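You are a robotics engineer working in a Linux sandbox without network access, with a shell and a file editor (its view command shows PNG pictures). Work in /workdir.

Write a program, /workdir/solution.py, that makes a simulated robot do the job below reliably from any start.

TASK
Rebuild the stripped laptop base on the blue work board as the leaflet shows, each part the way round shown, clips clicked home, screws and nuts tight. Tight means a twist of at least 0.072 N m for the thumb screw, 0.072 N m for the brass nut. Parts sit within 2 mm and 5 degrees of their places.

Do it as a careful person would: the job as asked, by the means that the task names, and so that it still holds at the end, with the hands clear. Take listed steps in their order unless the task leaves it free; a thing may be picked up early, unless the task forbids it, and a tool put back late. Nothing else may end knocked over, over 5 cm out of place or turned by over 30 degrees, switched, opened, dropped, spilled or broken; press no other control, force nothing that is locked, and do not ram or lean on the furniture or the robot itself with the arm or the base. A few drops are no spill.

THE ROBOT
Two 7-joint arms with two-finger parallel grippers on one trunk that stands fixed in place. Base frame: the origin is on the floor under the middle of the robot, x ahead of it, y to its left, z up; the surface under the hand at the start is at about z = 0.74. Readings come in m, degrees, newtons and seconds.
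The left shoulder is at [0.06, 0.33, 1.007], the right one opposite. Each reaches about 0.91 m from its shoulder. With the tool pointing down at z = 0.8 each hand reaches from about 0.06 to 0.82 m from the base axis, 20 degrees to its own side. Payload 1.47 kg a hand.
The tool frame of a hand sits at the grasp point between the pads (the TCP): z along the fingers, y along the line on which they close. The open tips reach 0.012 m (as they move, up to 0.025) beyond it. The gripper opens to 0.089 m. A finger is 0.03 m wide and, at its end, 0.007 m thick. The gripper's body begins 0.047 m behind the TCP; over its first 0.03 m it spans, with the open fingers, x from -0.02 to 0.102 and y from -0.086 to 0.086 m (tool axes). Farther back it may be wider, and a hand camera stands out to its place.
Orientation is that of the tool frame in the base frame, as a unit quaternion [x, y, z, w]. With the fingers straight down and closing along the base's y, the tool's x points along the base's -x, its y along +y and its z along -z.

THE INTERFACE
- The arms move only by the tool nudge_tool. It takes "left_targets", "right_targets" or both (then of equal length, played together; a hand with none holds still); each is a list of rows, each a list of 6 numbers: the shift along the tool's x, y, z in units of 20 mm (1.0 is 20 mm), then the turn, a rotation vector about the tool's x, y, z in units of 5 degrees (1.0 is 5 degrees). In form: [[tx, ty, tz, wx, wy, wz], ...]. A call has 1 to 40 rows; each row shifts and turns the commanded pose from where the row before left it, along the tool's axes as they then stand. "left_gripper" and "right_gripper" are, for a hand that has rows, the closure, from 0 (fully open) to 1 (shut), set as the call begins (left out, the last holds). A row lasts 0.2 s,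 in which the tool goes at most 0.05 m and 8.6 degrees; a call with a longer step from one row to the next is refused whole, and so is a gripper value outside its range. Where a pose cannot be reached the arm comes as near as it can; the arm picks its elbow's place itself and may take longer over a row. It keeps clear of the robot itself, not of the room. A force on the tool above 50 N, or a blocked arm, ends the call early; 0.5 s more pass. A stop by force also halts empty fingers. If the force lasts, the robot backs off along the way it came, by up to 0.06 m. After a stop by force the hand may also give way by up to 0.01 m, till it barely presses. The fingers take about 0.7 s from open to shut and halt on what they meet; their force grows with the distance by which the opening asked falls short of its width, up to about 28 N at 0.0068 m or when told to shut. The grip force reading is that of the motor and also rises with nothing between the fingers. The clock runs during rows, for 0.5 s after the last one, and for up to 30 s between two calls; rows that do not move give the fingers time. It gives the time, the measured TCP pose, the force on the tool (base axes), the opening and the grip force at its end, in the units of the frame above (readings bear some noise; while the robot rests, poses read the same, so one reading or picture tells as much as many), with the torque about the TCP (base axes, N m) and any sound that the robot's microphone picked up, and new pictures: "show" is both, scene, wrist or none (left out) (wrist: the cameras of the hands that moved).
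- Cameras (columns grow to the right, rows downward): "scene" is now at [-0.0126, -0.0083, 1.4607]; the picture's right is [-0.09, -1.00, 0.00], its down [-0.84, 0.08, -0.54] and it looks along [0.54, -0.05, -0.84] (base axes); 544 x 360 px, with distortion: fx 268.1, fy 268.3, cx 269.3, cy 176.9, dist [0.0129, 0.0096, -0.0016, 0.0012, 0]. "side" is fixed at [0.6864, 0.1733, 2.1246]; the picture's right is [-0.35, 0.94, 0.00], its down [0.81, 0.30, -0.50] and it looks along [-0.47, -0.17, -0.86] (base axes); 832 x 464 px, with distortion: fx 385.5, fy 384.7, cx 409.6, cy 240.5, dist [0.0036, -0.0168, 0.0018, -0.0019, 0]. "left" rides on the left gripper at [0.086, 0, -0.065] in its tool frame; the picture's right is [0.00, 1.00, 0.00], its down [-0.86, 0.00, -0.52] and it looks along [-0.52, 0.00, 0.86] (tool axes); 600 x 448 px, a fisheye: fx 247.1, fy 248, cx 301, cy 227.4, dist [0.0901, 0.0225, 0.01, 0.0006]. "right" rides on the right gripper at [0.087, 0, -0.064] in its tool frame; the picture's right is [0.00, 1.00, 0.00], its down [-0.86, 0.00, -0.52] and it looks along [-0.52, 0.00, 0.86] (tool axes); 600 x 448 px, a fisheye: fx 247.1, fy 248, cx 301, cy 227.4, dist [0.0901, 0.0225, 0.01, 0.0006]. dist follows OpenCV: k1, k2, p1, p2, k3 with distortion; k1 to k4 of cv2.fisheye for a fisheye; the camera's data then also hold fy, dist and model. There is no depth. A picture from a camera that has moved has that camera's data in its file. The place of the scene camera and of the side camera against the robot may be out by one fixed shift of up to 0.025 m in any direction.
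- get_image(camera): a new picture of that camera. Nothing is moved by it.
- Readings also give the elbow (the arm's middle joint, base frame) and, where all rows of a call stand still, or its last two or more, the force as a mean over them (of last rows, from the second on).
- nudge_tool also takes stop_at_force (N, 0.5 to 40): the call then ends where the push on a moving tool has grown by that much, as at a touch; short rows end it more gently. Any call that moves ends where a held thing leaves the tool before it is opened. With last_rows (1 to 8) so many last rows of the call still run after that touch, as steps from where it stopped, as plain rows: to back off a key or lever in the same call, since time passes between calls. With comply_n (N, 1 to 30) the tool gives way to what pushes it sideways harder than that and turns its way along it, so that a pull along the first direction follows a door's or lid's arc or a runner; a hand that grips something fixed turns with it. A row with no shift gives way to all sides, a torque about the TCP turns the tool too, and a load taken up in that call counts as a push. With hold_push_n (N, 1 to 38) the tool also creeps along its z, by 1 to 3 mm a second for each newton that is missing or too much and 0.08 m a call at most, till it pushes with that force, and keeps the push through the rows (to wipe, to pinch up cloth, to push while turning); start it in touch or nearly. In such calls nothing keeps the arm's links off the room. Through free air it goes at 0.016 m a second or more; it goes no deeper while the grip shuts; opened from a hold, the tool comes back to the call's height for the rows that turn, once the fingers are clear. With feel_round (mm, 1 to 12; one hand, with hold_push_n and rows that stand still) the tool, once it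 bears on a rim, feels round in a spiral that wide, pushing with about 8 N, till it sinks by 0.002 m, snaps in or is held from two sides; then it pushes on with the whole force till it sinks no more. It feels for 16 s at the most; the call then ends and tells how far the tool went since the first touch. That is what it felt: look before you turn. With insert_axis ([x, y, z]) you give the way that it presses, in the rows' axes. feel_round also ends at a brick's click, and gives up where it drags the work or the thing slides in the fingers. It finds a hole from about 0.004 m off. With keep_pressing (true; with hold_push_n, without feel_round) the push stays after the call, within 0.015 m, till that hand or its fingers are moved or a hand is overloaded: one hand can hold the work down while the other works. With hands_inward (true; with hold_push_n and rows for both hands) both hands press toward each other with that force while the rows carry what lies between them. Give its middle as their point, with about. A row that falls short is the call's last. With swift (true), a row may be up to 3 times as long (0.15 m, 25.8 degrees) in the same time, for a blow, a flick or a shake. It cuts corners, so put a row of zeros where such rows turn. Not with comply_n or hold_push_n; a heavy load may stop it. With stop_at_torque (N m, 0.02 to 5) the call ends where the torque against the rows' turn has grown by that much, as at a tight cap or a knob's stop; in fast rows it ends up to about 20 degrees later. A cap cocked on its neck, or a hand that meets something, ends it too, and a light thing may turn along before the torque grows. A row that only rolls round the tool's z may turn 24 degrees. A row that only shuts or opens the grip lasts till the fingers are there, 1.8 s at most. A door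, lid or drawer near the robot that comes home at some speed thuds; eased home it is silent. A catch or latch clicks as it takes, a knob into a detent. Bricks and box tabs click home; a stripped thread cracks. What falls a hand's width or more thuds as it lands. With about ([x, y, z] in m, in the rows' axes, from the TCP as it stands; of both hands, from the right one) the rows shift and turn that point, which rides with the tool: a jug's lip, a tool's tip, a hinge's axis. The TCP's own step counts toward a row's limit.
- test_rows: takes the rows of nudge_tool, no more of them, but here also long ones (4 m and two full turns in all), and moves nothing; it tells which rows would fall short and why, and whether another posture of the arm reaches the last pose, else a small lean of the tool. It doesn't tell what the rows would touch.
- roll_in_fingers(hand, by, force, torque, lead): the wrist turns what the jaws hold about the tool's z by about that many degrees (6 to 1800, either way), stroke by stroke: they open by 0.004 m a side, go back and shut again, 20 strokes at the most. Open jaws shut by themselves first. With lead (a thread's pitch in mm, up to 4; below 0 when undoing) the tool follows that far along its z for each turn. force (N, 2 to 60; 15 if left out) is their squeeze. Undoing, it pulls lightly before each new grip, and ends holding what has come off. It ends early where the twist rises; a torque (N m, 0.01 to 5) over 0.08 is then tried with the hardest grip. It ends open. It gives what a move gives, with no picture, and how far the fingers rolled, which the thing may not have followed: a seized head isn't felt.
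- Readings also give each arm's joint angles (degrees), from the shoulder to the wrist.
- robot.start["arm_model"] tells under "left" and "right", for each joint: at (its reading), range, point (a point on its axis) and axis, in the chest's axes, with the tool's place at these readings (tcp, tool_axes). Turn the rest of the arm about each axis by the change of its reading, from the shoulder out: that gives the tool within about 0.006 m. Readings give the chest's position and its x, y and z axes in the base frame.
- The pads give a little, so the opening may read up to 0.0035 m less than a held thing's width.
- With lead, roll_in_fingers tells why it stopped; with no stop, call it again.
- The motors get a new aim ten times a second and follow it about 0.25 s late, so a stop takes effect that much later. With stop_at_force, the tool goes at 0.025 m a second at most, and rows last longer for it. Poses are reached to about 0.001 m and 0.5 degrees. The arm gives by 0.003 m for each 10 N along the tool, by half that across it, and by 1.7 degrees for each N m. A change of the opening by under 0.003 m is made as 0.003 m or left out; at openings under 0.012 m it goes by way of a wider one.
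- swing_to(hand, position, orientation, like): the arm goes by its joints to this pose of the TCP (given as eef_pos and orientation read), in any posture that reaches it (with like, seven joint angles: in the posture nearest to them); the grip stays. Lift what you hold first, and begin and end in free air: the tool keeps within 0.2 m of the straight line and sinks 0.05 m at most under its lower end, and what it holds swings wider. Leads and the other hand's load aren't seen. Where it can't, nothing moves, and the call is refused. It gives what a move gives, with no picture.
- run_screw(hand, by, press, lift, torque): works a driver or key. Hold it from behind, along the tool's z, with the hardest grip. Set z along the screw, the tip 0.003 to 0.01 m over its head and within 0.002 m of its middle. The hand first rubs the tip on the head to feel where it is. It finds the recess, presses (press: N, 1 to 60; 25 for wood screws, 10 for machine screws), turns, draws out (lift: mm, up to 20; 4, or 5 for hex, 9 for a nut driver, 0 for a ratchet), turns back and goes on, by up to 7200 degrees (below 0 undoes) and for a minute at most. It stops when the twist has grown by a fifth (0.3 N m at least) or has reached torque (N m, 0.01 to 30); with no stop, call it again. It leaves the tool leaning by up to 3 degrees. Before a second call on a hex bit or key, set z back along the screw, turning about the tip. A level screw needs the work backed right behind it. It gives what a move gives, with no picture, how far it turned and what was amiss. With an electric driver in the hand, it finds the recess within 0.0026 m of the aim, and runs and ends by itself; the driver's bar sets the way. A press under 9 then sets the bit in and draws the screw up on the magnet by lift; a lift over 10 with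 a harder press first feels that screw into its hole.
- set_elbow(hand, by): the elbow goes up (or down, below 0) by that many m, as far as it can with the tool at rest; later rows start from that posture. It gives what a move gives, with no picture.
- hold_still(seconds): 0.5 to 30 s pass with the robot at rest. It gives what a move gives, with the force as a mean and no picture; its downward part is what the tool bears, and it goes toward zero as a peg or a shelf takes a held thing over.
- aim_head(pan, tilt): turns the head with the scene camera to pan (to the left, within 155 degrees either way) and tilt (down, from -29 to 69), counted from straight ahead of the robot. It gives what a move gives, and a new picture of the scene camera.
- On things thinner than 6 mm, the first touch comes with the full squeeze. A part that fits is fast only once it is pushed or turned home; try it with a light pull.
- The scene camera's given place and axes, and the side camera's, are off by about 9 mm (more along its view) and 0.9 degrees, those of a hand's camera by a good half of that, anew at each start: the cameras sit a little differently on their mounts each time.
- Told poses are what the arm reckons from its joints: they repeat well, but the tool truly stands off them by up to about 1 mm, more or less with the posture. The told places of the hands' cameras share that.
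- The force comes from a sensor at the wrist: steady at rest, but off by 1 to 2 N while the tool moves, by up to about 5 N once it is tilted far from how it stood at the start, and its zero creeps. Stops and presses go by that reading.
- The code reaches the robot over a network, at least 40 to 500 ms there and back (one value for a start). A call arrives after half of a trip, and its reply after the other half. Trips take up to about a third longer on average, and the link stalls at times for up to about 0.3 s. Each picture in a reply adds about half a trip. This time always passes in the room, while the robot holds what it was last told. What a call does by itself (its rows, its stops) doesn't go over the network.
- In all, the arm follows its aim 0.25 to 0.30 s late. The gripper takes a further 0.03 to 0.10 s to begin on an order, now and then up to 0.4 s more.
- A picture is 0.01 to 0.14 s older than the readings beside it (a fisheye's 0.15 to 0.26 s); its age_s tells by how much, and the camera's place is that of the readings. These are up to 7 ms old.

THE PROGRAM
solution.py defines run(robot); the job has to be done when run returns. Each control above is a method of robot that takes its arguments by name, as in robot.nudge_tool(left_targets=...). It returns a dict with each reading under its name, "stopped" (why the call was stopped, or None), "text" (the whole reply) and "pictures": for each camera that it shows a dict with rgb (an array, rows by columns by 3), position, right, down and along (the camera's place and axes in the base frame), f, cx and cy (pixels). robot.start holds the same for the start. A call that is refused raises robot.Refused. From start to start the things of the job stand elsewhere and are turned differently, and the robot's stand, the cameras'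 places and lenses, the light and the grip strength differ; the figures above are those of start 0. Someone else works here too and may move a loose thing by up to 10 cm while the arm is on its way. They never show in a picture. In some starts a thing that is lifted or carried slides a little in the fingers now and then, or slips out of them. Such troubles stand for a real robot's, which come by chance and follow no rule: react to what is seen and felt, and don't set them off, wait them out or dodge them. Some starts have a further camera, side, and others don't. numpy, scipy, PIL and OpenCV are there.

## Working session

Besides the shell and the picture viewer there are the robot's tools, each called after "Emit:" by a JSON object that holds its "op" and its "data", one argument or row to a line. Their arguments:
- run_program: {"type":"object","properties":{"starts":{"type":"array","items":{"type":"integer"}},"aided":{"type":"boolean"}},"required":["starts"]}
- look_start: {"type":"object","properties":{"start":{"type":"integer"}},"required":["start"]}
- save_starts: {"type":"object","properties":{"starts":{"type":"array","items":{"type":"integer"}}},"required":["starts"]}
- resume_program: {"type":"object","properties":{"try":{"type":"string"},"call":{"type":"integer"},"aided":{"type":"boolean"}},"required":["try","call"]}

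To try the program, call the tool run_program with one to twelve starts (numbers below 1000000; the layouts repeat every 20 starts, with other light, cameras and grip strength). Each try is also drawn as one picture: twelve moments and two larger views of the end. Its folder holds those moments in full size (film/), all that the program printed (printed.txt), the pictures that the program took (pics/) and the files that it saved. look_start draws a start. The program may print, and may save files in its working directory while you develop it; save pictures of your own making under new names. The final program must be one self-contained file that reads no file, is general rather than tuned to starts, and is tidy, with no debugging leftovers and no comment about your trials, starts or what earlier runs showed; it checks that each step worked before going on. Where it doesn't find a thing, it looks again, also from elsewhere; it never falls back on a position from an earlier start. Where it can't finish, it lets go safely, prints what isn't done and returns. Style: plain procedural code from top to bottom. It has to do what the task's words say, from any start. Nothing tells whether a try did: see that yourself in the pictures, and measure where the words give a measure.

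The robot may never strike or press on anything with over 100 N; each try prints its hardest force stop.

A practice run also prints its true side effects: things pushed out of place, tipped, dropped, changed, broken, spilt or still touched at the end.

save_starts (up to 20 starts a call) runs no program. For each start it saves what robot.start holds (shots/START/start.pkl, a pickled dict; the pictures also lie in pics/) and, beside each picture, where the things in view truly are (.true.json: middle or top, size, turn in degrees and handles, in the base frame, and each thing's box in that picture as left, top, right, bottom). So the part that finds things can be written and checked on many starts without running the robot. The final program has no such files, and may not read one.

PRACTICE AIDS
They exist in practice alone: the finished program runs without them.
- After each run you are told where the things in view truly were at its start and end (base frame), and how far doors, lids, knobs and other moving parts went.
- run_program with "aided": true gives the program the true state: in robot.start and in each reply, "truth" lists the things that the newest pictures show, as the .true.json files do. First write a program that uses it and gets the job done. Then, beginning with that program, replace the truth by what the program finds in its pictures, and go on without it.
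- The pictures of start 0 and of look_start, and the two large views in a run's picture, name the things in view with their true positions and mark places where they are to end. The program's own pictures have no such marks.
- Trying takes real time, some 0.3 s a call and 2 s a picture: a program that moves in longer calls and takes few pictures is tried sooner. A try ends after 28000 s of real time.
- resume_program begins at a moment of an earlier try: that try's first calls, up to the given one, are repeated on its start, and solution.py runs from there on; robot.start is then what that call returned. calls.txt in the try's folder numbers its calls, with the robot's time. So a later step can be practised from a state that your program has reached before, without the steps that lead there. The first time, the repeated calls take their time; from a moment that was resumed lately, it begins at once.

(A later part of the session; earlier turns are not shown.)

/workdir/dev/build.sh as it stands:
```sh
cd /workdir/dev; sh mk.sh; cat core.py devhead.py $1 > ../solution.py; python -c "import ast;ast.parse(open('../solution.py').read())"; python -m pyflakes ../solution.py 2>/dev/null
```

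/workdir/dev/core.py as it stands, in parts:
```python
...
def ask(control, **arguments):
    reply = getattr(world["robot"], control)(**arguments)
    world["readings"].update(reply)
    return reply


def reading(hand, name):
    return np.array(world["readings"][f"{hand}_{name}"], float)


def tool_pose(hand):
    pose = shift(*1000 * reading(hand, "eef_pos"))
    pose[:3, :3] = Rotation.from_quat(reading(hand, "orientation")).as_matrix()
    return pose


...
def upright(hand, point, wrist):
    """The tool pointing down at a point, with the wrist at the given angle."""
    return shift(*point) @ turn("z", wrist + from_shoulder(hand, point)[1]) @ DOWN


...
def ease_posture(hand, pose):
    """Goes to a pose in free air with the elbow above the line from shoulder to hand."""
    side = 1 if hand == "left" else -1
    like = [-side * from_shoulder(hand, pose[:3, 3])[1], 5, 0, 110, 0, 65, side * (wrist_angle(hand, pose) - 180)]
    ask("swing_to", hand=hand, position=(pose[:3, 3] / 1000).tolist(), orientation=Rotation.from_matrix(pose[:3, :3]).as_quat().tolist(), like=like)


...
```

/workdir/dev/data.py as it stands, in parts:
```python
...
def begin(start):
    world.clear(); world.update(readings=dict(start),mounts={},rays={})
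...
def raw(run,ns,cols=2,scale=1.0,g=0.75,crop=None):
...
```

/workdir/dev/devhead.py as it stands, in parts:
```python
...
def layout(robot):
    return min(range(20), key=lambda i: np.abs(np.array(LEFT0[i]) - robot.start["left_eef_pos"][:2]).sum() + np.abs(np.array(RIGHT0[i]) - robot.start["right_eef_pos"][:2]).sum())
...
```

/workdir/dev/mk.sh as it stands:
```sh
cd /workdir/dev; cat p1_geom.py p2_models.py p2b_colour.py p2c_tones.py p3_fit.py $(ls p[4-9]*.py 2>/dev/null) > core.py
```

```bash
cd /workdir/runs; for s in 0 1 3 6 10 13 16 19; do echo == $s; awk '/^#/{h=$0} /heard/{print substr(h,1,90), $0}' 009_start$s/replies.txt; done; sed -n '/^#101 /,/^#103 /p' 009_start16/replies.txt | cut -c1-250; cat 009_start1/printed.txt | tail -5; ls /workdir/pics | head -50
```

```text
== 0
== 1
#80 nudge_tool {'left_targets': 11, 'stop_at_force': 35} heard: snap
== 3
#80 nudge_tool {'right_targets': 11, 'stop_at_force': 35} heard: snap
#105 nudge_tool {'left_targets': 7, 'stop_at_force': 25} heard: snap
== 6
== 10
== 13
== 16
#79 nudge_tool {'left_targets': 10, 'stop_at_force': 15} heard: snap
#140 nudge_tool {'left_targets': 10, 'stop_at_force': 35} heard: snap
== 19
#94 nudge_tool {'right_targets': 10, 'stop_at_force': 35} heard: snap
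#101 nudge_tool {'left_targets': 7, 'stop_at_force': 25}
time: 180.7
left_eef_pos: [0.5691, -0.0003, 0.7809]
left_orientation: [1.0, 0.0, 0.004, 0.0]
left_force: [-6.7, 4.7, 14.8]
left_moment: [-0.06, -0.05, -0.06]
left_finger_gap: 0.054
left_grasp_force: 27.5
left_joint angles: [49.4, 40.9, -19.9, 93.3, 16.9, 48.5, 22.8]
left_elbow: [0.2228, 0.1681, 1.196]
right_eef_pos: [0.4484, -0.5149, 0.8934]
right_orientation: [0.518, 0.855, -0.001, 0.0]
right_force: [0.1, -0.2, 0.1]
right_moment: [0.03, 0.02, 0.02]
right_finger_gap: 0.0887
right_grasp_force: 0.0
right_joint angles: [62.5, -22.0, -84.0, 130.7, -27.2, 55.0, -122.2]
right_elbow: [0.058, -0.447, 1.2811]
left joints allow a turn about the tool's z of: [240.0, -170.0]
chest position: [-0.0005, 0.0002, 1.007]
chest axes: [[1.0, 0.0, 0.0004], [0.0, 1.0, -0.0001], [-0.0004, 0.0001, 1.0]]
head pan, tilt: [-6.3, 52.5]
#102 get_image {'camera': 'left'}
taken
#103 nudge_tool {'left_targets': 1, 'left_gripper': 0.34684684684684686}
drive True
switch card True
port card True
leaf_row0.png
leaf_row1.png
leaf_row2.png
```

```bash
cd /workdir/pics; python -c "
import cv2,numpy as np
ims=[cv2.imread(f'leaf_row{i}.png') for i in range(3)]; print([i.shape for i in ims])
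w=max(i.shape[1] for i in ims); im=np.vstack([np.pad(i,((0,0),(0,w-i.shape[1]),(0,0))) for i in ims]); s=min(1,1500/w); cv2.imwrite('/tmp/a.png',cv2.resize(im,None,fx=s,fy=s,interpolation=cv2.INTER_AREA))"
```

```text
[(1120, 1680, 3), (1120, 1680, 3), (1120, 1680, 3)]
```

View /tmp/a.png

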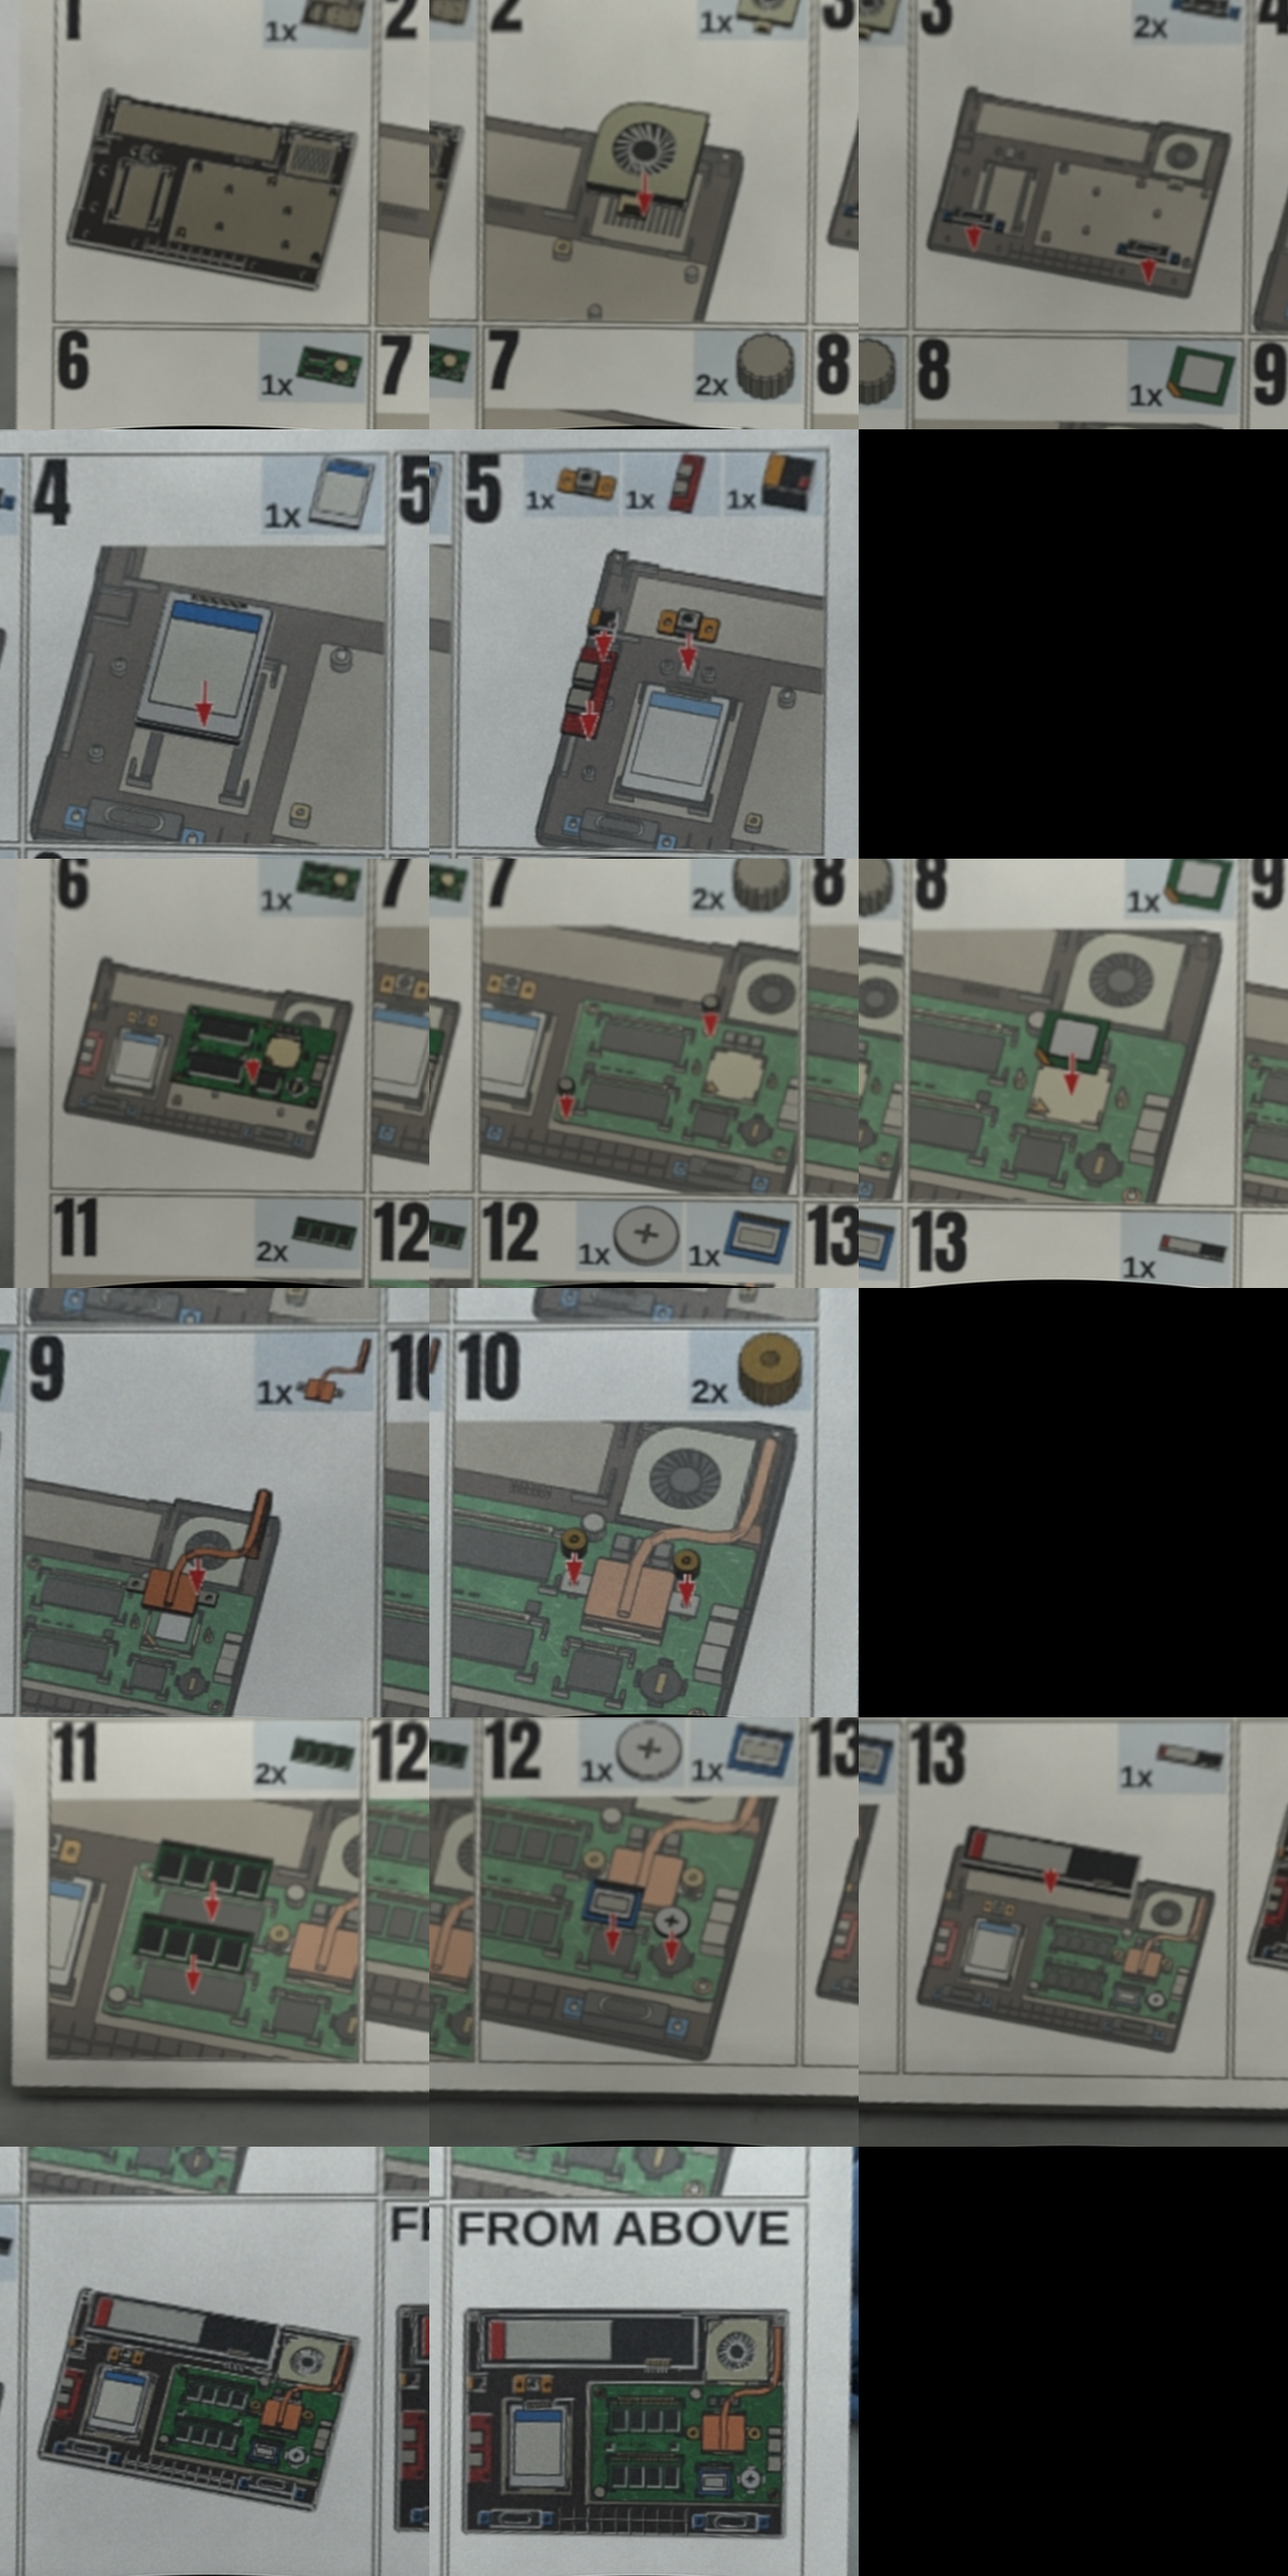

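```bash
cd /workdir/runs; head -c 600 009_start1/calls.txt; echo; sed -n '56,60p' 009_start1/calls.txt | cut -c1-400; for a in "1 left 55 60" "1 left 64 68" "16 left 55 60" "13 right 79 84" "19 right 69 74"; do set -- $a; echo == $a; awk -v h=$2 -v a=$3 -v b=$4 '/^#/{n=substr($1,2)+0; t=$0} n>=a&&n<=b&&$0~"^"h"_eef_pos"{p=$0} n>=a&&n<=b&&$0~"^"h"_joint"{print n, substr(p,index(p,"[")), substr($0,index($0,"["))}' 009_start$1/replies.txt; done
```

```text
1 3.3 s swing_to
2 5.7 s swing_to
3 8.7 s nudge_tool
4 9.0 s get_image
5 11.2 s nudge_tool
6 11.5 s get_image
7 13.8 s nudge_tool
8 14.1 s get_image
9 17.8 s nudge_tool
10 18.0 s get_image
11 21.7 s nudge_tool
12 22.0 s get_image
13 28.9 s nudge_tool
14 30.8 s nudge_tool
15 34.1 s nudge_tool
16 35.8 s nudge_tool
17 38.8 s nudge_tool
18 39.2 s get_image
19 41.4 s nudge_tool
20 41.7 s get_image
21 43.9 s nudge_tool
22 44.2 s get_image
23 47.8 s nudge_tool
24 48.1 s get_image
25 51.8 s nudge_tool
26 52.1 s get_image
27 58.8 s nudge_tool
28 60.6 s nudge_tool
29 64.2 s nudge_tool
30 66.7 s nudge_to
56 122.1 s nudge_tool
57 123.2 s nudge_tool
58 124.2 s nudge_tool
59 125.2 s nudge_tool
60 126.9 s nudge_tool
== 1 left 55 60
55 [0.4606, 0.2354, 0.7879] [7.2, 7.9, 6.3, 141.8, -4.3, 29.5, -162.6]
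56 [0.46, 0.2345, 0.77] [7.1, 10.8, 6.2, 142.1, -4.4, 26.2, -162.7]
57 [0.4611, 0.2344, 0.7705] [7.2, 10.7, 6.1, 142.4, -4.7, 25.6, -161.9]
58 [0.4598, 0.2356, 0.7702] [6.9, 10.7, 6.3, 142.2, -4.3, 26.2, -162.8]
59 [0.4609, 0.2345, 0.7703] [7.0, 10.9, 6.3, 141.9, -4.4, 26.3, -162.7]
60 [0.461, 0.2341, 0.771] [7.2, 10.8, 6.2, 141.8, -4.8, 26.7, -162.2]
== 1 left 64 68
64 [0.419, 0.1004, 0.7838] [16.8, 11.8, 15.4, 137.4, -5.5, 32.0, -143.3]
65 [0.4188, 0.0998, 0.7835] [16.5, 11.8, 15.6, 137.6, -4.8, 31.6, -143.9]
66 [0.4185, 0.1007, 0.783] [16.9, 11.6, 15.3, 137.8, -6.0, 31.3, -142.8]
67 [0.4191, 0.0995, 0.7844] [16.4, 11.6, 15.7, 137.5, -4.7, 31.7, -144.0]
68 [0.4194, 0.1003, 0.7774] [16.8, 12.8, 15.2, 137.4, -6.1, 31.0, -142.9]
== 16 left 55 60
55 [0.6921, 0.2396, 0.8006] [16.9, 44.0, -11.9, 82.2, 10.3, 54.8, -87.6]
56 [0.6928, 0.24, 0.7816] [17.0, 45.5, -11.7, 83.1, 10.1, 52.0, -87.4]
57 [0.6916, 0.2396, 0.7828] [16.5, 45.4, -11.3, 82.7, 10.3, 52.9, -88.3]
58 [0.6931, 0.2407, 0.7817] [16.8, 45.6, -11.7, 82.8, 10.1, 52.3, -87.3]
59 [0.6918, 0.2407, 0.7817] [16.7, 45.3, -11.5, 83.4, 10.3, 52.0, -87.5]
60 [0.6916, 0.2407, 0.7817] [16.4, 45.2, -11.2, 83.5, 10.5, 51.9, -88.1]
== 13 right 79 84
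79 [0.2844, -0.0641, 0.7993] [21.6, -4.4, 28.6, 153.5, 5.3, 30.5, -44.4]
80 [0.2851, -0.0637, 0.7814] [21.0, -0.3, 28.4, 153.9, 3.4, 26.4, -43.9]
81 [0.2847, -0.0646, 0.7812] [21.1, -0.6, 28.5, 154.3, 2.7, 26.0, -42.8]
82 [0.2852, -0.0635, 0.7811] [21.1, -0.2, 28.6, 153.7, 1.7, 26.6, -42.3]
83 [0.2838, -0.0641, 0.7815] [21.2, -0.5, 28.6, 154.0, 2.0, 26.6, -41.9]
84 [0.2838, -0.064, 0.7816] [21.2, -0.5, 28.6, 154.0, 2.0, 26.6, -41.9]
== 19 right 69 74
69 [0.3357, -0.1678, 0.7993] [12.7, -9.0, 18.6, 158.5, 6.9, 30.8, 25.2]
70 [0.3364, -0.1676, 0.782] [12.0, -4.9, 18.9, 158.3, 4.7, 27.6, 26.3]
71 [0.3364, -0.1676, 0.7811] [11.9, -4.9, 19.2, 158.7, 4.2, 26.8, 27.4]
72 [0.3351, -0.1673, 0.7821] [12.1, -5.0, 19.0, 158.5, 4.9, 27.6, 26.3]
73 [0.3364, -0.1676, 0.7811] [11.9, -4.7, 19.0, 158.3, 4.7, 27.4, 26.8]
74 [0.3364, -0.1676, 0.7812] [11.9, -4.7, 19.0, 158.3, 4.7, 27.4, 26.8]
```

```bash
cd /workdir/dev; ls ../runs/009_start10/film; python -c "
from data import *
raw('009_start10',[24,25,26,29],2,1.0)"; sed -n '/^#68 /,/^#72 /p' ../runs/009_start10/replies.txt | grep -E '^#|right_(eef|force|finger|grasp)'
```

```text
00_0s.png
01_10s.png
02_34s.png
03_46s.png
04_69s.png
05_102s.png
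06_122s.png
07_136s.png
08_161s.png
09_179s.png
10_211s.png
11_226s.png
#68 nudge_tool {'right_targets': 1, 'right_gripper': 0.7522522522522522}
right_eef_pos: [0.6227, -0.242, 0.7907]
right_force: [0.7, 0.0, 3.1]
right_finger_gap: 0.022
right_grasp_force: 0.0
#69 nudge_tool {'right_targets': 1, 'right_gripper': 0.5608108108108107}
right_eef_pos: [0.6218, -0.2419, 0.7902]
right_force: [0.1, -0.3, 2.3]
right_finger_gap: 0.0388
right_grasp_force: 0.0
#70 nudge_tool {'right_targets': 5}
right_eef_pos: [0.6224, -0.2419, 0.8197]
right_force: [-0.1, -0.1, 0.0]
right_finger_gap: 0.0388
right_grasp_force: 0.1
#71 nudge_tool {'right_targets': 9, 'right_gripper': 0.0}
right_eef_pos: [0.4347, -0.1226, 0.8043]
right_force: [0.1, 0.0, 0.3]
right_finger_gap: 0.0889
right_grasp_force: 0.1
#72 get_image {'camera': 'right'}
```

View /tmp/a.png

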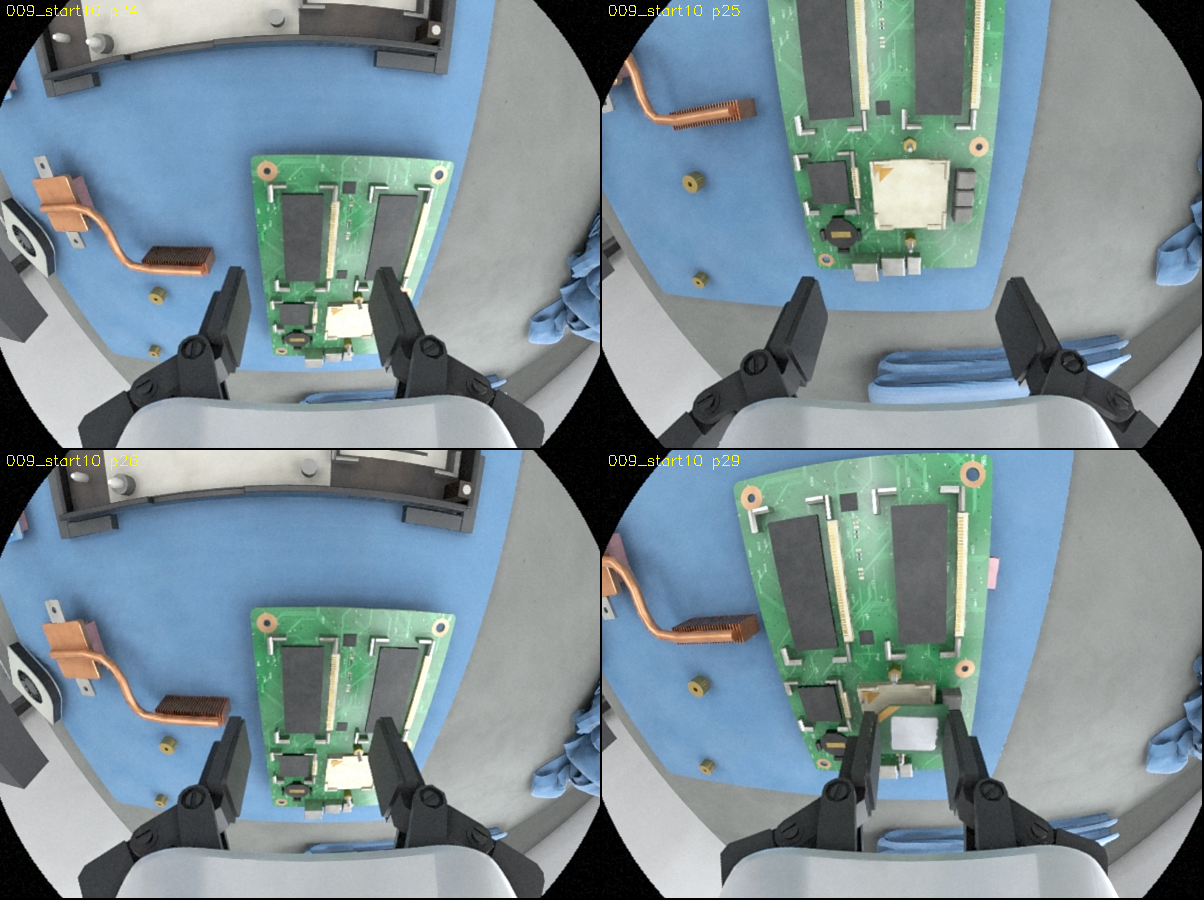

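```bash
cd /workdir/dev; sed -n '/^#110 /,/^#118 /p' ../runs/009_start10/replies.txt | grep -E '^#|right_(eef|force|finger|grasp|moment)|stopped' | paste -sd' ' | sed 's/#/\n#/g' | cut -c1-330; grep -h "stopped" ../runs/009*/replies.txt | sed 's/[0-9.]\+/N/g' | sort | uniq -c; python -c "
from data import *
raw('009_start10',[35,36,37,42],2,1.0)"
```

```text
#110 nudge_tool {'right_targets': 5, 'stop_at_force': 4} right_eef_pos: [0.4692, -0.2052, 0.7916] right_force: [-0.4, 0.0, 2.6] right_moment: [0.04, 0.05, -0.01] right_finger_gap: 0.014 right_grasp_force: 0.1 
#111 nudge_tool {'right_targets': 1} right_eef_pos: [0.4687, -0.204, 0.7918] right_force: [-0.2, 0.0, 0.4] right_moment: [-0.01, -0.02, -0.01] right_finger_gap: 0.014 right_grasp_force: 0.1 
#112 nudge_tool {'right_targets': 1} right_eef_pos: [0.4691, -0.2052, 0.7927] right_force: [-0.1, -0.2, 0.2] right_moment: [0.03, -0.01, 0.0] right_finger_gap: 0.014 right_grasp_force: 0.0 
#113 nudge_tool {'right_targets': 1} right_eef_pos: [0.4689, -0.2053, 0.7916] right_force: [-0.2, -0.1, 1.4] right_moment: [0.03, 0.04, 0.0] right_finger_gap: 0.014 right_grasp_force: 0.1 
#114 nudge_tool {'right_targets': 1, 'right_gripper': 1.0} right_eef_pos: [0.4688, -0.2054, 0.7915] right_force: [0.2, 0.2, 0.0] right_moment: [-0.02, 0.0, 0.01] right_finger_gap: 0.0059 right_grasp_force: 27.4 
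#115 nudge_tool {'right_targets': 3} right_eef_pos: [0.4685, -0.2055, 0.8037] right_force: [0.0, 0.0, -0.7] right_moment: [0.03, 0.03, 0.0] right_finger_gap: 0.0059 right_grasp_force: 27.4 
#116 nudge_tool {'right_targets': 9} right_eef_pos: [0.6599, -0.3033, 0.8171] right_force: [0.3, -0.2, 0.3] right_moment: [0.03, 0.05, 0.0] right_finger_gap: 0.0 right_grasp_force: 22.5 stopped in row 8 (right hand): the held thing left the tool; the commanded pose is now the measured one 
#117 get_image {'camera': 'right'} 
#118 nudge_tool {'right_targets': 2}
     44 stopped in row N (left hand): the force on the tool changed by as much as was asked; the commanded pose now lies on the row's line, as far along as the tool got
     34 stopped in row N (right hand): the force on the tool changed by as much as was asked; the commanded pose now lies on the row's line, as far along as the tool got
      3 stopped in row N (right hand): the held thing left the tool; the commanded pose is now the measured one
```

View /tmp/a.png

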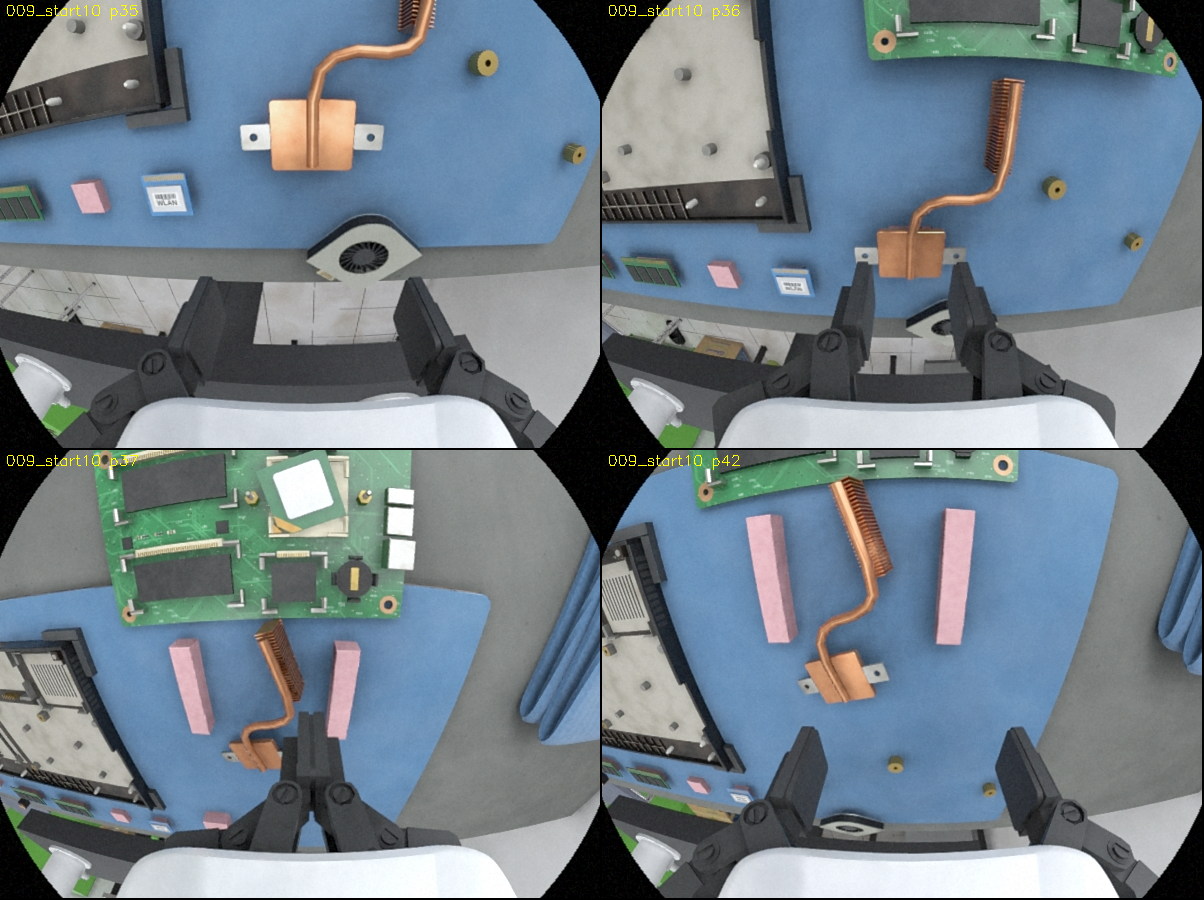

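```bash
cd /workdir/dev; cat > e2.py <<'E'
def run(robot):
    begin(robot)
    L = layout(robot); hand = "right" if L % 2 == 0 else "left"
    ease_posture(hand, upright(hand, [480, -200 if hand == "right" else 200, 860], 150))
    rng = np.random.default_rng(L); out = []
    def go(tag, rows, **k):
        r = ask("nudge_tool", **{f"{hand}_targets": [[*(np.array(w[:3]) / 20), *(np.array((list(w) + [0, 0, 0])[3:6]) / 5)] for w in np.array(rows, float).tolist()]}, **k)
        out.append((tag, np.array(rows), tool_pose(hand), reading(hand, "joint angles"), r["time"]))
    def rand(n=10): return rng.uniform(-n, n, 3)
    Z = [0, 0, 0]
    go("zero", [Z] * 3)
    if L in (2, 3):
        for axis in range(3):
            for sign in (1, -1):
                for i in range(8): go(f"step{axis}", [np.eye(3)[axis] * 0.25 * sign])
        for i in range(8): go("zero", [Z] * 4)
    if L in (4, 5):
        for i in range(10): go("updown", [[0, 0, -10]] + [[0, 0, 2]] * 5)
        for i in range(12): e = rand(); go("random", [e, Z, Z, -e])
        for i in range(12): e = rand(); go("randomrest", [e, Z, Z, -e] + [Z] * 8)
        for i in range(12): e = rand(); go("diag", [e, Z, Z, -e + [3, 3, -4], Z, [-1.5, -1.5, 2], [-1.5, -1.5, 2]])
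    if L in (6, 7):
        for i in range(12): e = rand(); go("slow", [e, Z, Z, -e / 2, -e / 4, -e / 8, -e / 16, -e / 32, -e / 32])
        for i in range(12): e = rand(); go("down", [e, Z, Z, -e + [0, 0, -8], Z] + [[0, 0, 1]] * 8)
        d = np.array([1, 1, 1.0])
        for i in range(12): e = rand(); go("dither", [e, Z, Z, -e + 3 * d, -5 * d, 3.3 * d, -2 * d, 1.1 * d, -0.4 * d])
    if L in (8, 9):
        for i in range(12):
            e = rand(); go("random", [e, Z, Z, -e])
            for j in range(2): go("then", [Z] * 2)
            go("tiny", [[0, 0, 0.05], [0, 0, -0.05]])
    pickle.dump(out, open("motion.pkl", "wb"))
E
sh build.sh e2.py
```

```text
(no output)
```

Emit:
{"op": "run_program", "data": {
  "starts": [2,3,4,5,6,7,8]
}}

```text
start 2: the program ran to its end; ended at 58 s after 58 calls; force stops 0; side effects: none; picture: runs/010_start2/film.png
truly, at the start (base frame, m): laptop speaker middle [0.632, 0.429, 0.748], turned -1.0 degrees; laptop speaker middle [0.412, 0.364, 0.754], turned 158.0 degrees; red port card middle [0.525, 0.175, 0.76], turned -90.0 degrees; orange switch card middle [0.518, 0.315, 0.76], turned -90.0 degrees; laptop mainboard middle [0.658, -0.32, 0.77], turned -90.0 degrees; socket processor middle [0.435, -0.102, 0.757], turned -90.0 degrees; laptop heat sink middle [0.51, -0.265, 0.761], turned -90.0 degrees; laptop fan middle [0.42, -0.397, 0.753], turned -52.0 degrees; power jack middle [0.423, 0.209, 0.754], turned -61.0 degrees; small drive middle [0.61, 0.185, 0.752], turned -90.0 degrees; thumb screw middle [0.575, 0.375, 0.754], turned -13.0 degrees; thumb screw middle [0.532, 0.358, 0.754], turned 153.0 degrees; brass nut middle [0.468, -0.459, 0.753], turned 0.0 degrees; brass nut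 middle [0.413, -0.204, 0.753], turned -87.0 degrees; laptop memory middle [0.435, 0.088, 0.758], turned -90.0 degrees; laptop memory middle [0.435, -0.014, 0.758], turned -90.0 degrees
truly, at the end (base frame, m): laptop speaker middle [0.632, 0.429, 0.748], turned -1.0 degrees; laptop speaker middle [0.412, 0.364, 0.754], turned 158.0 degrees; red port card middle [0.525, 0.175, 0.76], turned -90.0 degrees; orange switch card middle [0.518, 0.315, 0.76], turned -90.0 degrees; laptop mainboard middle [0.658, -0.32, 0.77], turned -90.0 degrees; socket processor middle [0.435, -0.102, 0.757], turned -90.0 degrees; laptop heat sink middle [0.51, -0.265, 0.761], turned -90.0 degrees; laptop fan middle [0.42, -0.397, 0.753], turned -52.0 degrees; power jack middle [0.423, 0.209, 0.754], turned -61.0 degrees; small drive middle [0.61, 0.185, 0.752], turned -90.0 degrees; thumb screw middle [0.575, 0.375, 0.754], turned -13.0 degrees; thumb screw middle [0.532, 0.358, 0.754], turned 153.0 degrees; brass nut middle [0.468, -0.459, 0.753], turned 0.0 degrees; brass nut middle [0.413, -0.204, 0.753], turned -87.0 degrees; laptop memory middle [0.435, 0.088, 0.758], turned -90.0 degrees; laptop memory middle [0.435, -0.014, 0.758], turned -90.0 degrees

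start 3: the program ran to its end; ended at 53 s after 58 calls; force stops 0; side effects: none; picture: runs/010_start3/film.png
truly, at the start (base frame, m): laptop speaker middle [0.629, 0.496, 0.754], turned 82.0 degrees; laptop speaker middle [0.564, 0.511, 0.754], turned -122.0 degrees; red port card middle [0.525, 0.325, 0.76], turned -90.0 degrees; orange switch card middle [0.518, 0.465, 0.76], turned -90.0 degrees; laptop mainboard middle [0.658, -0.17, 0.77], turned -90.0 degrees; socket processor middle [0.435, 0.048, 0.757], turned -90.0 degrees; laptop heat sink middle [0.44, -0.098, 0.753], turned -83.0 degrees; laptop fan middle [0.452, -0.328, 0.752], turned -173.0 degrees; power jack middle [0.455, 0.354, 0.754], turned -26.0 degrees; small drive middle [0.61, 0.335, 0.752], turned -90.0 degrees; thumb screw middle [0.46, 0.542, 0.754], turned -95.0 degrees; thumb screw middle [0.437, 0.472, 0.754], turned -30.0 degrees; brass nut middle [0.392, -0.202, 0.753], turned -45.0 degrees; brass nut middle [0.54, -0.317, 0.753], turned 150.0 degrees; laptop memory middle [0.435, 0.238, 0.758], turned -90.0 degrees; laptop memory middle [0.435, 0.136, 0.758], turned -90.0 degrees
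truly, at the end (base frame, m): laptop speaker middle [0.629, 0.496, 0.754], turned 82.0 degrees; laptop speaker middle [0.564, 0.511, 0.754], turned -122.0 degrees; red port card middle [0.525, 0.325, 0.76], turned -90.0 degrees; orange switch card middle [0.518, 0.465, 0.76], turned -90.0 degrees; laptop mainboard middle [0.658, -0.17, 0.77], turned -90.0 degrees; socket processor middle [0.435, 0.048, 0.757], turned -90.0 degrees; laptop heat sink middle [0.44, -0.098, 0.753], turned -83.0 degrees; laptop fan middle [0.452, -0.328, 0.752], turned -173.0 degrees; power jack middle [0.455, 0.354, 0.754], turned -26.0 degrees; small drive middle [0.61, 0.335, 0.752], turned -90.0 degrees; thumb screw middle [0.46, 0.542, 0.754], turned -95.0 degrees; thumb screw middle [0.437, 0.472, 0.754], turned -30.0 degrees; brass nut middle [0.392, -0.202, 0.753], turned -45.0 degrees; brass nut middle [0.54, -0.317, 0.753], turned 150.0 degrees; laptop memory middle [0.435, 0.238, 0.758], turned -90.0 degrees; laptop memory middle [0.435, 0.136, 0.758], turned -90.0 degrees

start 4: the program ran to its end; ended at 103 s after 48 calls; force stops 0; side effects: none; picture: runs/010_start4/film.png
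truly, at the start (base frame, m): laptop speaker middle [0.254, 0.327, 0.754], turned 42.0 degrees; laptop speaker middle [0.266, 0.414, 0.754], turned -129.0 degrees; red port card middle [0.375, 0.275, 0.76], turned -90.0 degrees; orange switch card middle [0.368, 0.415, 0.76], turned -90.0 degrees; laptop mainboard middle [0.508, -0.22, 0.77], turned -90.0 degrees; socket processor middle [0.285, -0.002, 0.757], turned -90.0 degrees; laptop heat sink middle [0.334, -0.176, 0.761], turned -82.0 degrees; laptop fan middle [0.306, -0.351, 0.753], turned 27.0 degrees; power jack middle [0.223, 0.189, 0.748], turned -170.0 degrees; small drive middle [0.46, 0.285, 0.752], turned -90.0 degrees; thumb screw middle [0.408, 0.479, 0.754], turned -18.0 degrees; thumb screw middle [0.338, 0.359, 0.754], turned -57.0 degrees; brass nut middle [0.434, -0.359, 0.753], turned 80.0 degrees; brass nut middle [0.25, -0.07, 0.753], turned 111.0 degrees; laptop memory middle [0.285, 0.188, 0.758], turned -90.0 degrees; laptop memory middle [0.285, 0.086, 0.758], turned -90.0 degrees
truly, at the end (base frame, m): laptop speaker middle [0.254, 0.327, 0.754], turned 42.0 degrees; laptop speaker middle [0.266, 0.414, 0.754], turned -129.0 degrees; red port card middle [0.375, 0.275, 0.76], turned -90.0 degrees; orange switch card middle [0.368, 0.415, 0.76], turned -90.0 degrees; laptop mainboard middle [0.508, -0.22, 0.77], turned -90.0 degrees; socket processor middle [0.285, -0.002, 0.757], turned -90.0 degrees; laptop heat sink middle [0.334, -0.176, 0.761], turned -82.0 degrees; laptop fan middle [0.306, -0.351, 0.753], turned 27.0 degrees; power jack middle [0.223, 0.189, 0.748], turned -170.0 degrees; small drive middle [0.46, 0.285, 0.752], turned -90.0 degrees; thumb screw middle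 [0.408, 0.479, 0.754], turned -18.0 degrees; thumb screw middle [0.338, 0.359, 0.754], turned -57.0 degrees; brass nut middle [0.434, -0.359, 0.753], turned 80.0 degrees; brass nut middle [0.25, -0.07, 0.753], turned 111.0 degrees; laptop memory middle [0.285, 0.188, 0.758], turned -90.0 degrees; laptop memory middle [0.285, 0.086, 0.758], turned -90.0 degrees

start 5: the program ran to its end; ended at 116 s after 48 calls; force stops 0; side effects: none; picture: runs/010_start5/film.png
truly, at the start (base frame, m): laptop speaker middle [0.501, 0.513, 0.754], turned 149.0 degrees; laptop speaker middle [0.575, 0.468, 0.754], turned 75.0 degrees; red port card middle [0.475, 0.275, 0.76], turned -90.0 degrees; orange switch card middle [0.468, 0.415, 0.76], turned -90.0 degrees; laptop mainboard middle [0.608, -0.22, 0.77], turned -90.0 degrees; socket processor middle [0.385, -0.002, 0.757], turned -90.0 degrees; laptop heat sink middle [0.381, -0.164, 0.753], turned -176.0 degrees; laptop fan middle [0.486, -0.177, 0.753], turned 138.0 degrees; power jack middle [0.324, 0.327, 0.747], turned 67.0 degrees; small drive middle [0.56, 0.285, 0.752], turned -90.0 degrees; thumb screw middle [0.395, 0.434, 0.754], turned 36.0 degrees; thumb screw middle [0.556, 0.406, 0.754], turned -40.0 degrees; brass nut middle [0.39, -0.321, 0.753], turned 8.0 degrees; brass nut middle [0.501, -0.365, 0.753], turned -102.0 degrees; laptop memory middle [0.385, 0.188, 0.758], turned -90.0 degrees; laptop memory middle [0.385, 0.086, 0.758], turned -90.0 degrees
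truly, at the end (base frame, m): laptop speaker middle [0.501, 0.513, 0.754], turned 149.0 degrees; laptop speaker middle [0.575, 0.468, 0.754], turned 75.0 degrees; red port card middle [0.475, 0.275, 0.76], turned -90.0 degrees; orange switch card middle [0.468, 0.415, 0.76], turned -90.0 degrees; laptop mainboard middle [0.608, -0.22, 0.77], turned -90.0 degrees; socket processor middle [0.385, -0.002, 0.757], turned -90.0 degrees; laptop heat sink middle [0.381, -0.164, 0.753], turned -176.0 degrees; laptop fan middle [0.486, -0.177, 0.753], turned 138.0 degrees; power jack middle [0.324, 0.327, 0.747], turned 67.0 degrees; small drive middle [0.56, 0.285, 0.752], turned -90.0 degrees; thumb screw middle [0.395, 0.434, 0.754], turned 36.0 degrees; thumb screw middle [0.556, 0.406, 0.754], turned -40.0 degrees; brass nut middle [0.39, -0.321, 0.753], turned 8.0 degrees; brass nut middle [0.501, -0.365, 0.753], turned -102.0 degrees; laptop memory middle [0.385, 0.188, 0.758], turned -90.0 degrees; laptop memory middle [0.385, 0.086, 0.758], turned -90.0 degrees

start 6: the program ran to its end; ended at 105 s after 38 calls; force stops 0; side effects: none; picture: runs/010_start6/film.png
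truly, at the start (base frame, m): laptop speaker middle [0.511, 0.496, 0.754], turned 77.0 degrees; laptop speaker middle [0.455, 0.442, 0.754], turned -80.0 degrees; red port card middle [0.425, 0.325, 0.76], turned -90.0 degrees; orange switch card middle [0.418, 0.465, 0.76], turned -90.0 degrees; laptop mainboard middle [0.558, -0.17, 0.77], turned -90.0 degrees; socket processor middle [0.335, 0.048, 0.757], turned -90.0 degrees; laptop heat sink middle [0.41, -0.115, 0.761], turned -90.0 degrees; laptop fan middle [0.313, -0.295, 0.753], turned 163.0 degrees; power jack middle [0.293, 0.339, 0.754], turned 12.0 degrees; small drive middle [0.51, 0.335, 0.752], turned -90.0 degrees; thumb screw middle [0.362, 0.549, 0.754], turned -54.0 degrees; thumb screw middle [0.404, 0.504, 0.754], turned -19.0 degrees; brass nut middle [0.279, -0.044, 0.745], turned -85.0 degrees; brass nut middle [0.364, -0.206, 0.753], turned 135.0 degrees; laptop memory middle [0.335, 0.238, 0.758], turned -90.0 degrees; laptop memory middle [0.335, 0.136, 0.758], turned -90.0 degrees
truly, at the end (base frame, m): laptop speaker middle [0.511, 0.496, 0.754], turned 77.0 degrees; laptop speaker middle [0.455, 0.442, 0.754], turned -80.0 degrees; red port card middle [0.425, 0.325, 0.76], turned -90.0 degrees; orange switch card middle [0.418, 0.465, 0.76], turned -90.0 degrees; laptop mainboard middle [0.558, -0.17, 0.77], turned -90.0 degrees; socket processor middle [0.335, 0.048, 0.757], turned -90.0 degrees; laptop heat sink middle [0.41, -0.115, 0.761], turned -90.0 degrees; laptop fan middle [0.313, -0.295, 0.753], turned 163.0 degrees; power jack middle [0.293, 0.339, 0.754], turned 12.0 degrees; small drive middle [0.51, 0.335, 0.752], turned -90.0 degrees; thumb screw middle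 [0.362, 0.549, 0.754], turned -54.0 degrees; thumb screw middle [0.404, 0.504, 0.754], turned -19.0 degrees; brass nut middle [0.279, -0.044, 0.745], turned -85.0 degrees; brass nut middle [0.364, -0.206, 0.753], turned 135.0 degrees; laptop memory middle [0.335, 0.238, 0.758], turned -90.0 degrees; laptop memory middle [0.335, 0.136, 0.758], turned -90.0 degrees

start 7: the program ran to its end; ended at 102 s after 38 calls; force stops 0; side effects: none; picture: runs/010_start7/film.png
truly, at the start (base frame, m): laptop speaker middle [0.604, 0.44, 0.754], turned 31.0 degrees; laptop speaker middle [0.401, 0.326, 0.754], turned -76.0 degrees; red port card middle [0.525, 0.275, 0.76], turned -90.0 degrees; orange switch card middle [0.518, 0.415, 0.76], turned -90.0 degrees; laptop mainboard middle [0.658, -0.22, 0.77], turned -90.0 degrees; socket processor middle [0.435, -0.002, 0.757], turned -90.0 degrees; laptop heat sink middle [0.51, -0.165, 0.761], turned -90.0 degrees; laptop fan middle [0.406, -0.33, 0.753], turned -41.0 degrees; power jack middle [0.529, 0.533, 0.748], turned -17.0 degrees; small drive middle [0.61, 0.285, 0.752], turned -90.0 degrees; thumb screw middle [0.576, 0.49, 0.754], turned -63.0 degrees; thumb screw middle [0.44, 0.495, 0.754], turned 152.0 degrees; brass nut middle [0.524, -0.328, 0.753], turned -94.0 degrees; brass nut middle [0.401, -0.122, 0.753], turned 108.0 degrees; laptop memory middle [0.435, 0.188, 0.758], turned -90.0 degrees; laptop memory middle [0.435, 0.086, 0.758], turned -90.0 degrees
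truly, at the end (base frame, m): laptop speaker middle [0.604, 0.44, 0.754], turned 31.0 degrees; laptop speaker middle [0.401, 0.326, 0.754], turned -76.0 degrees; red port card middle [0.525, 0.275, 0.76], turned -90.0 degrees; orange switch card middle [0.518, 0.415, 0.76], turned -90.0 degrees; laptop mainboard middle [0.658, -0.22, 0.77], turned -90.0 degrees; socket processor middle [0.435, -0.002, 0.757], turned -90.0 degrees; laptop heat sink middle [0.51, -0.165, 0.761], turned -90.0 degrees; laptop fan middle [0.406, -0.33, 0.753], turned -41.0 degrees; power jack middle [0.529, 0.533, 0.748], turned -17.0 degrees; small drive middle [0.61, 0.285, 0.752], turned -90.0 degrees; thumb screw middle [0.576, 0.49, 0.754], turned -63.0 degrees; thumb screw middle [0.44, 0.495, 0.754], turned 152.0 degrees; brass nut middle [0.524, -0.328, 0.753], turned -94.0 degrees; brass nut middle [0.401, -0.122, 0.753], turned 108.0 degrees; laptop memory middle [0.435, 0.188, 0.758], turned -90.0 degrees; laptop memory middle [0.435, 0.086, 0.758], turned -90.0 degrees

start 8: the program ran to its end; ended at 82 s after 50 calls; force stops 0; side effects: none; picture: runs/010_start8/film.png
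truly, at the start (base frame, m): laptop speaker middle [0.57, 0.504, 0.754], turned 88.0 degrees; laptop speaker middle [0.33, 0.292, 0.752], turned 55.0 degrees; red port card middle [0.475, 0.275, 0.76], turned -90.0 degrees; orange switch card middle [0.468, 0.415, 0.76], turned -90.0 degrees; laptop mainboard middle [0.608, -0.22, 0.77], turned -90.0 degrees; socket processor middle [0.385, -0.002, 0.757], turned -90.0 degrees; laptop heat sink middle [0.344, -0.377, 0.75], turned 17.0 degrees; laptop fan middle [0.466, -0.258, 0.753], turned 14.0 degrees; power jack middle [0.33, 0.45, 0.746], turned -164.0 degrees; small drive middle [0.56, 0.285, 0.752], turned -90.0 degrees; thumb screw middle [0.425, 0.44, 0.754], turned 15.0 degrees; thumb screw middle [0.426, 0.242, 0.754], turned -86.0 degrees; brass nut middle [0.327, -0.153, 0.745], turned -114.0 degrees; brass nut middle [0.365, -0.121, 0.753], turned -65.0 degrees; laptop memory middle [0.385, 0.188, 0.758], turned -90.0 degrees; laptop memory middle [0.385, 0.086, 0.758], turned -90.0 degrees
truly, at the end (base frame, m): laptop speaker middle [0.57, 0.504, 0.754], turned 88.0 degrees; laptop speaker middle [0.33, 0.292, 0.752], turned 55.0 degrees; red port card middle [0.475, 0.275, 0.76], turned -90.0 degrees; orange switch card middle [0.468, 0.415, 0.76], turned -90.0 degrees; laptop mainboard middle [0.608, -0.22, 0.77], turned -90.0 degrees; socket processor middle [0.385, -0.002, 0.757], turned -90.0 degrees; laptop heat sink middle [0.344, -0.377, 0.75], turned 17.0 degrees; laptop fan middle [0.466, -0.258, 0.753], turned 14.0 degrees; power jack middle [0.33, 0.45, 0.746], turned -164.0 degrees; small drive middle [0.56, 0.285, 0.752], turned -90.0 degrees; thumb screw middle [0.425,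 0.44, 0.754], turned 15.0 degrees; thumb screw middle [0.426, 0.242, 0.754], turned -86.0 degrees; brass nut middle [0.327, -0.153, 0.745], turned -114.0 degrees; brass nut middle [0.365, -0.121, 0.753], turned -65.0 degrees; laptop memory middle [0.385, 0.188, 0.758], turned -90.0 degrees; laptop memory middle [0.385, 0.086, 0.758], turned -90.0 degrees
```

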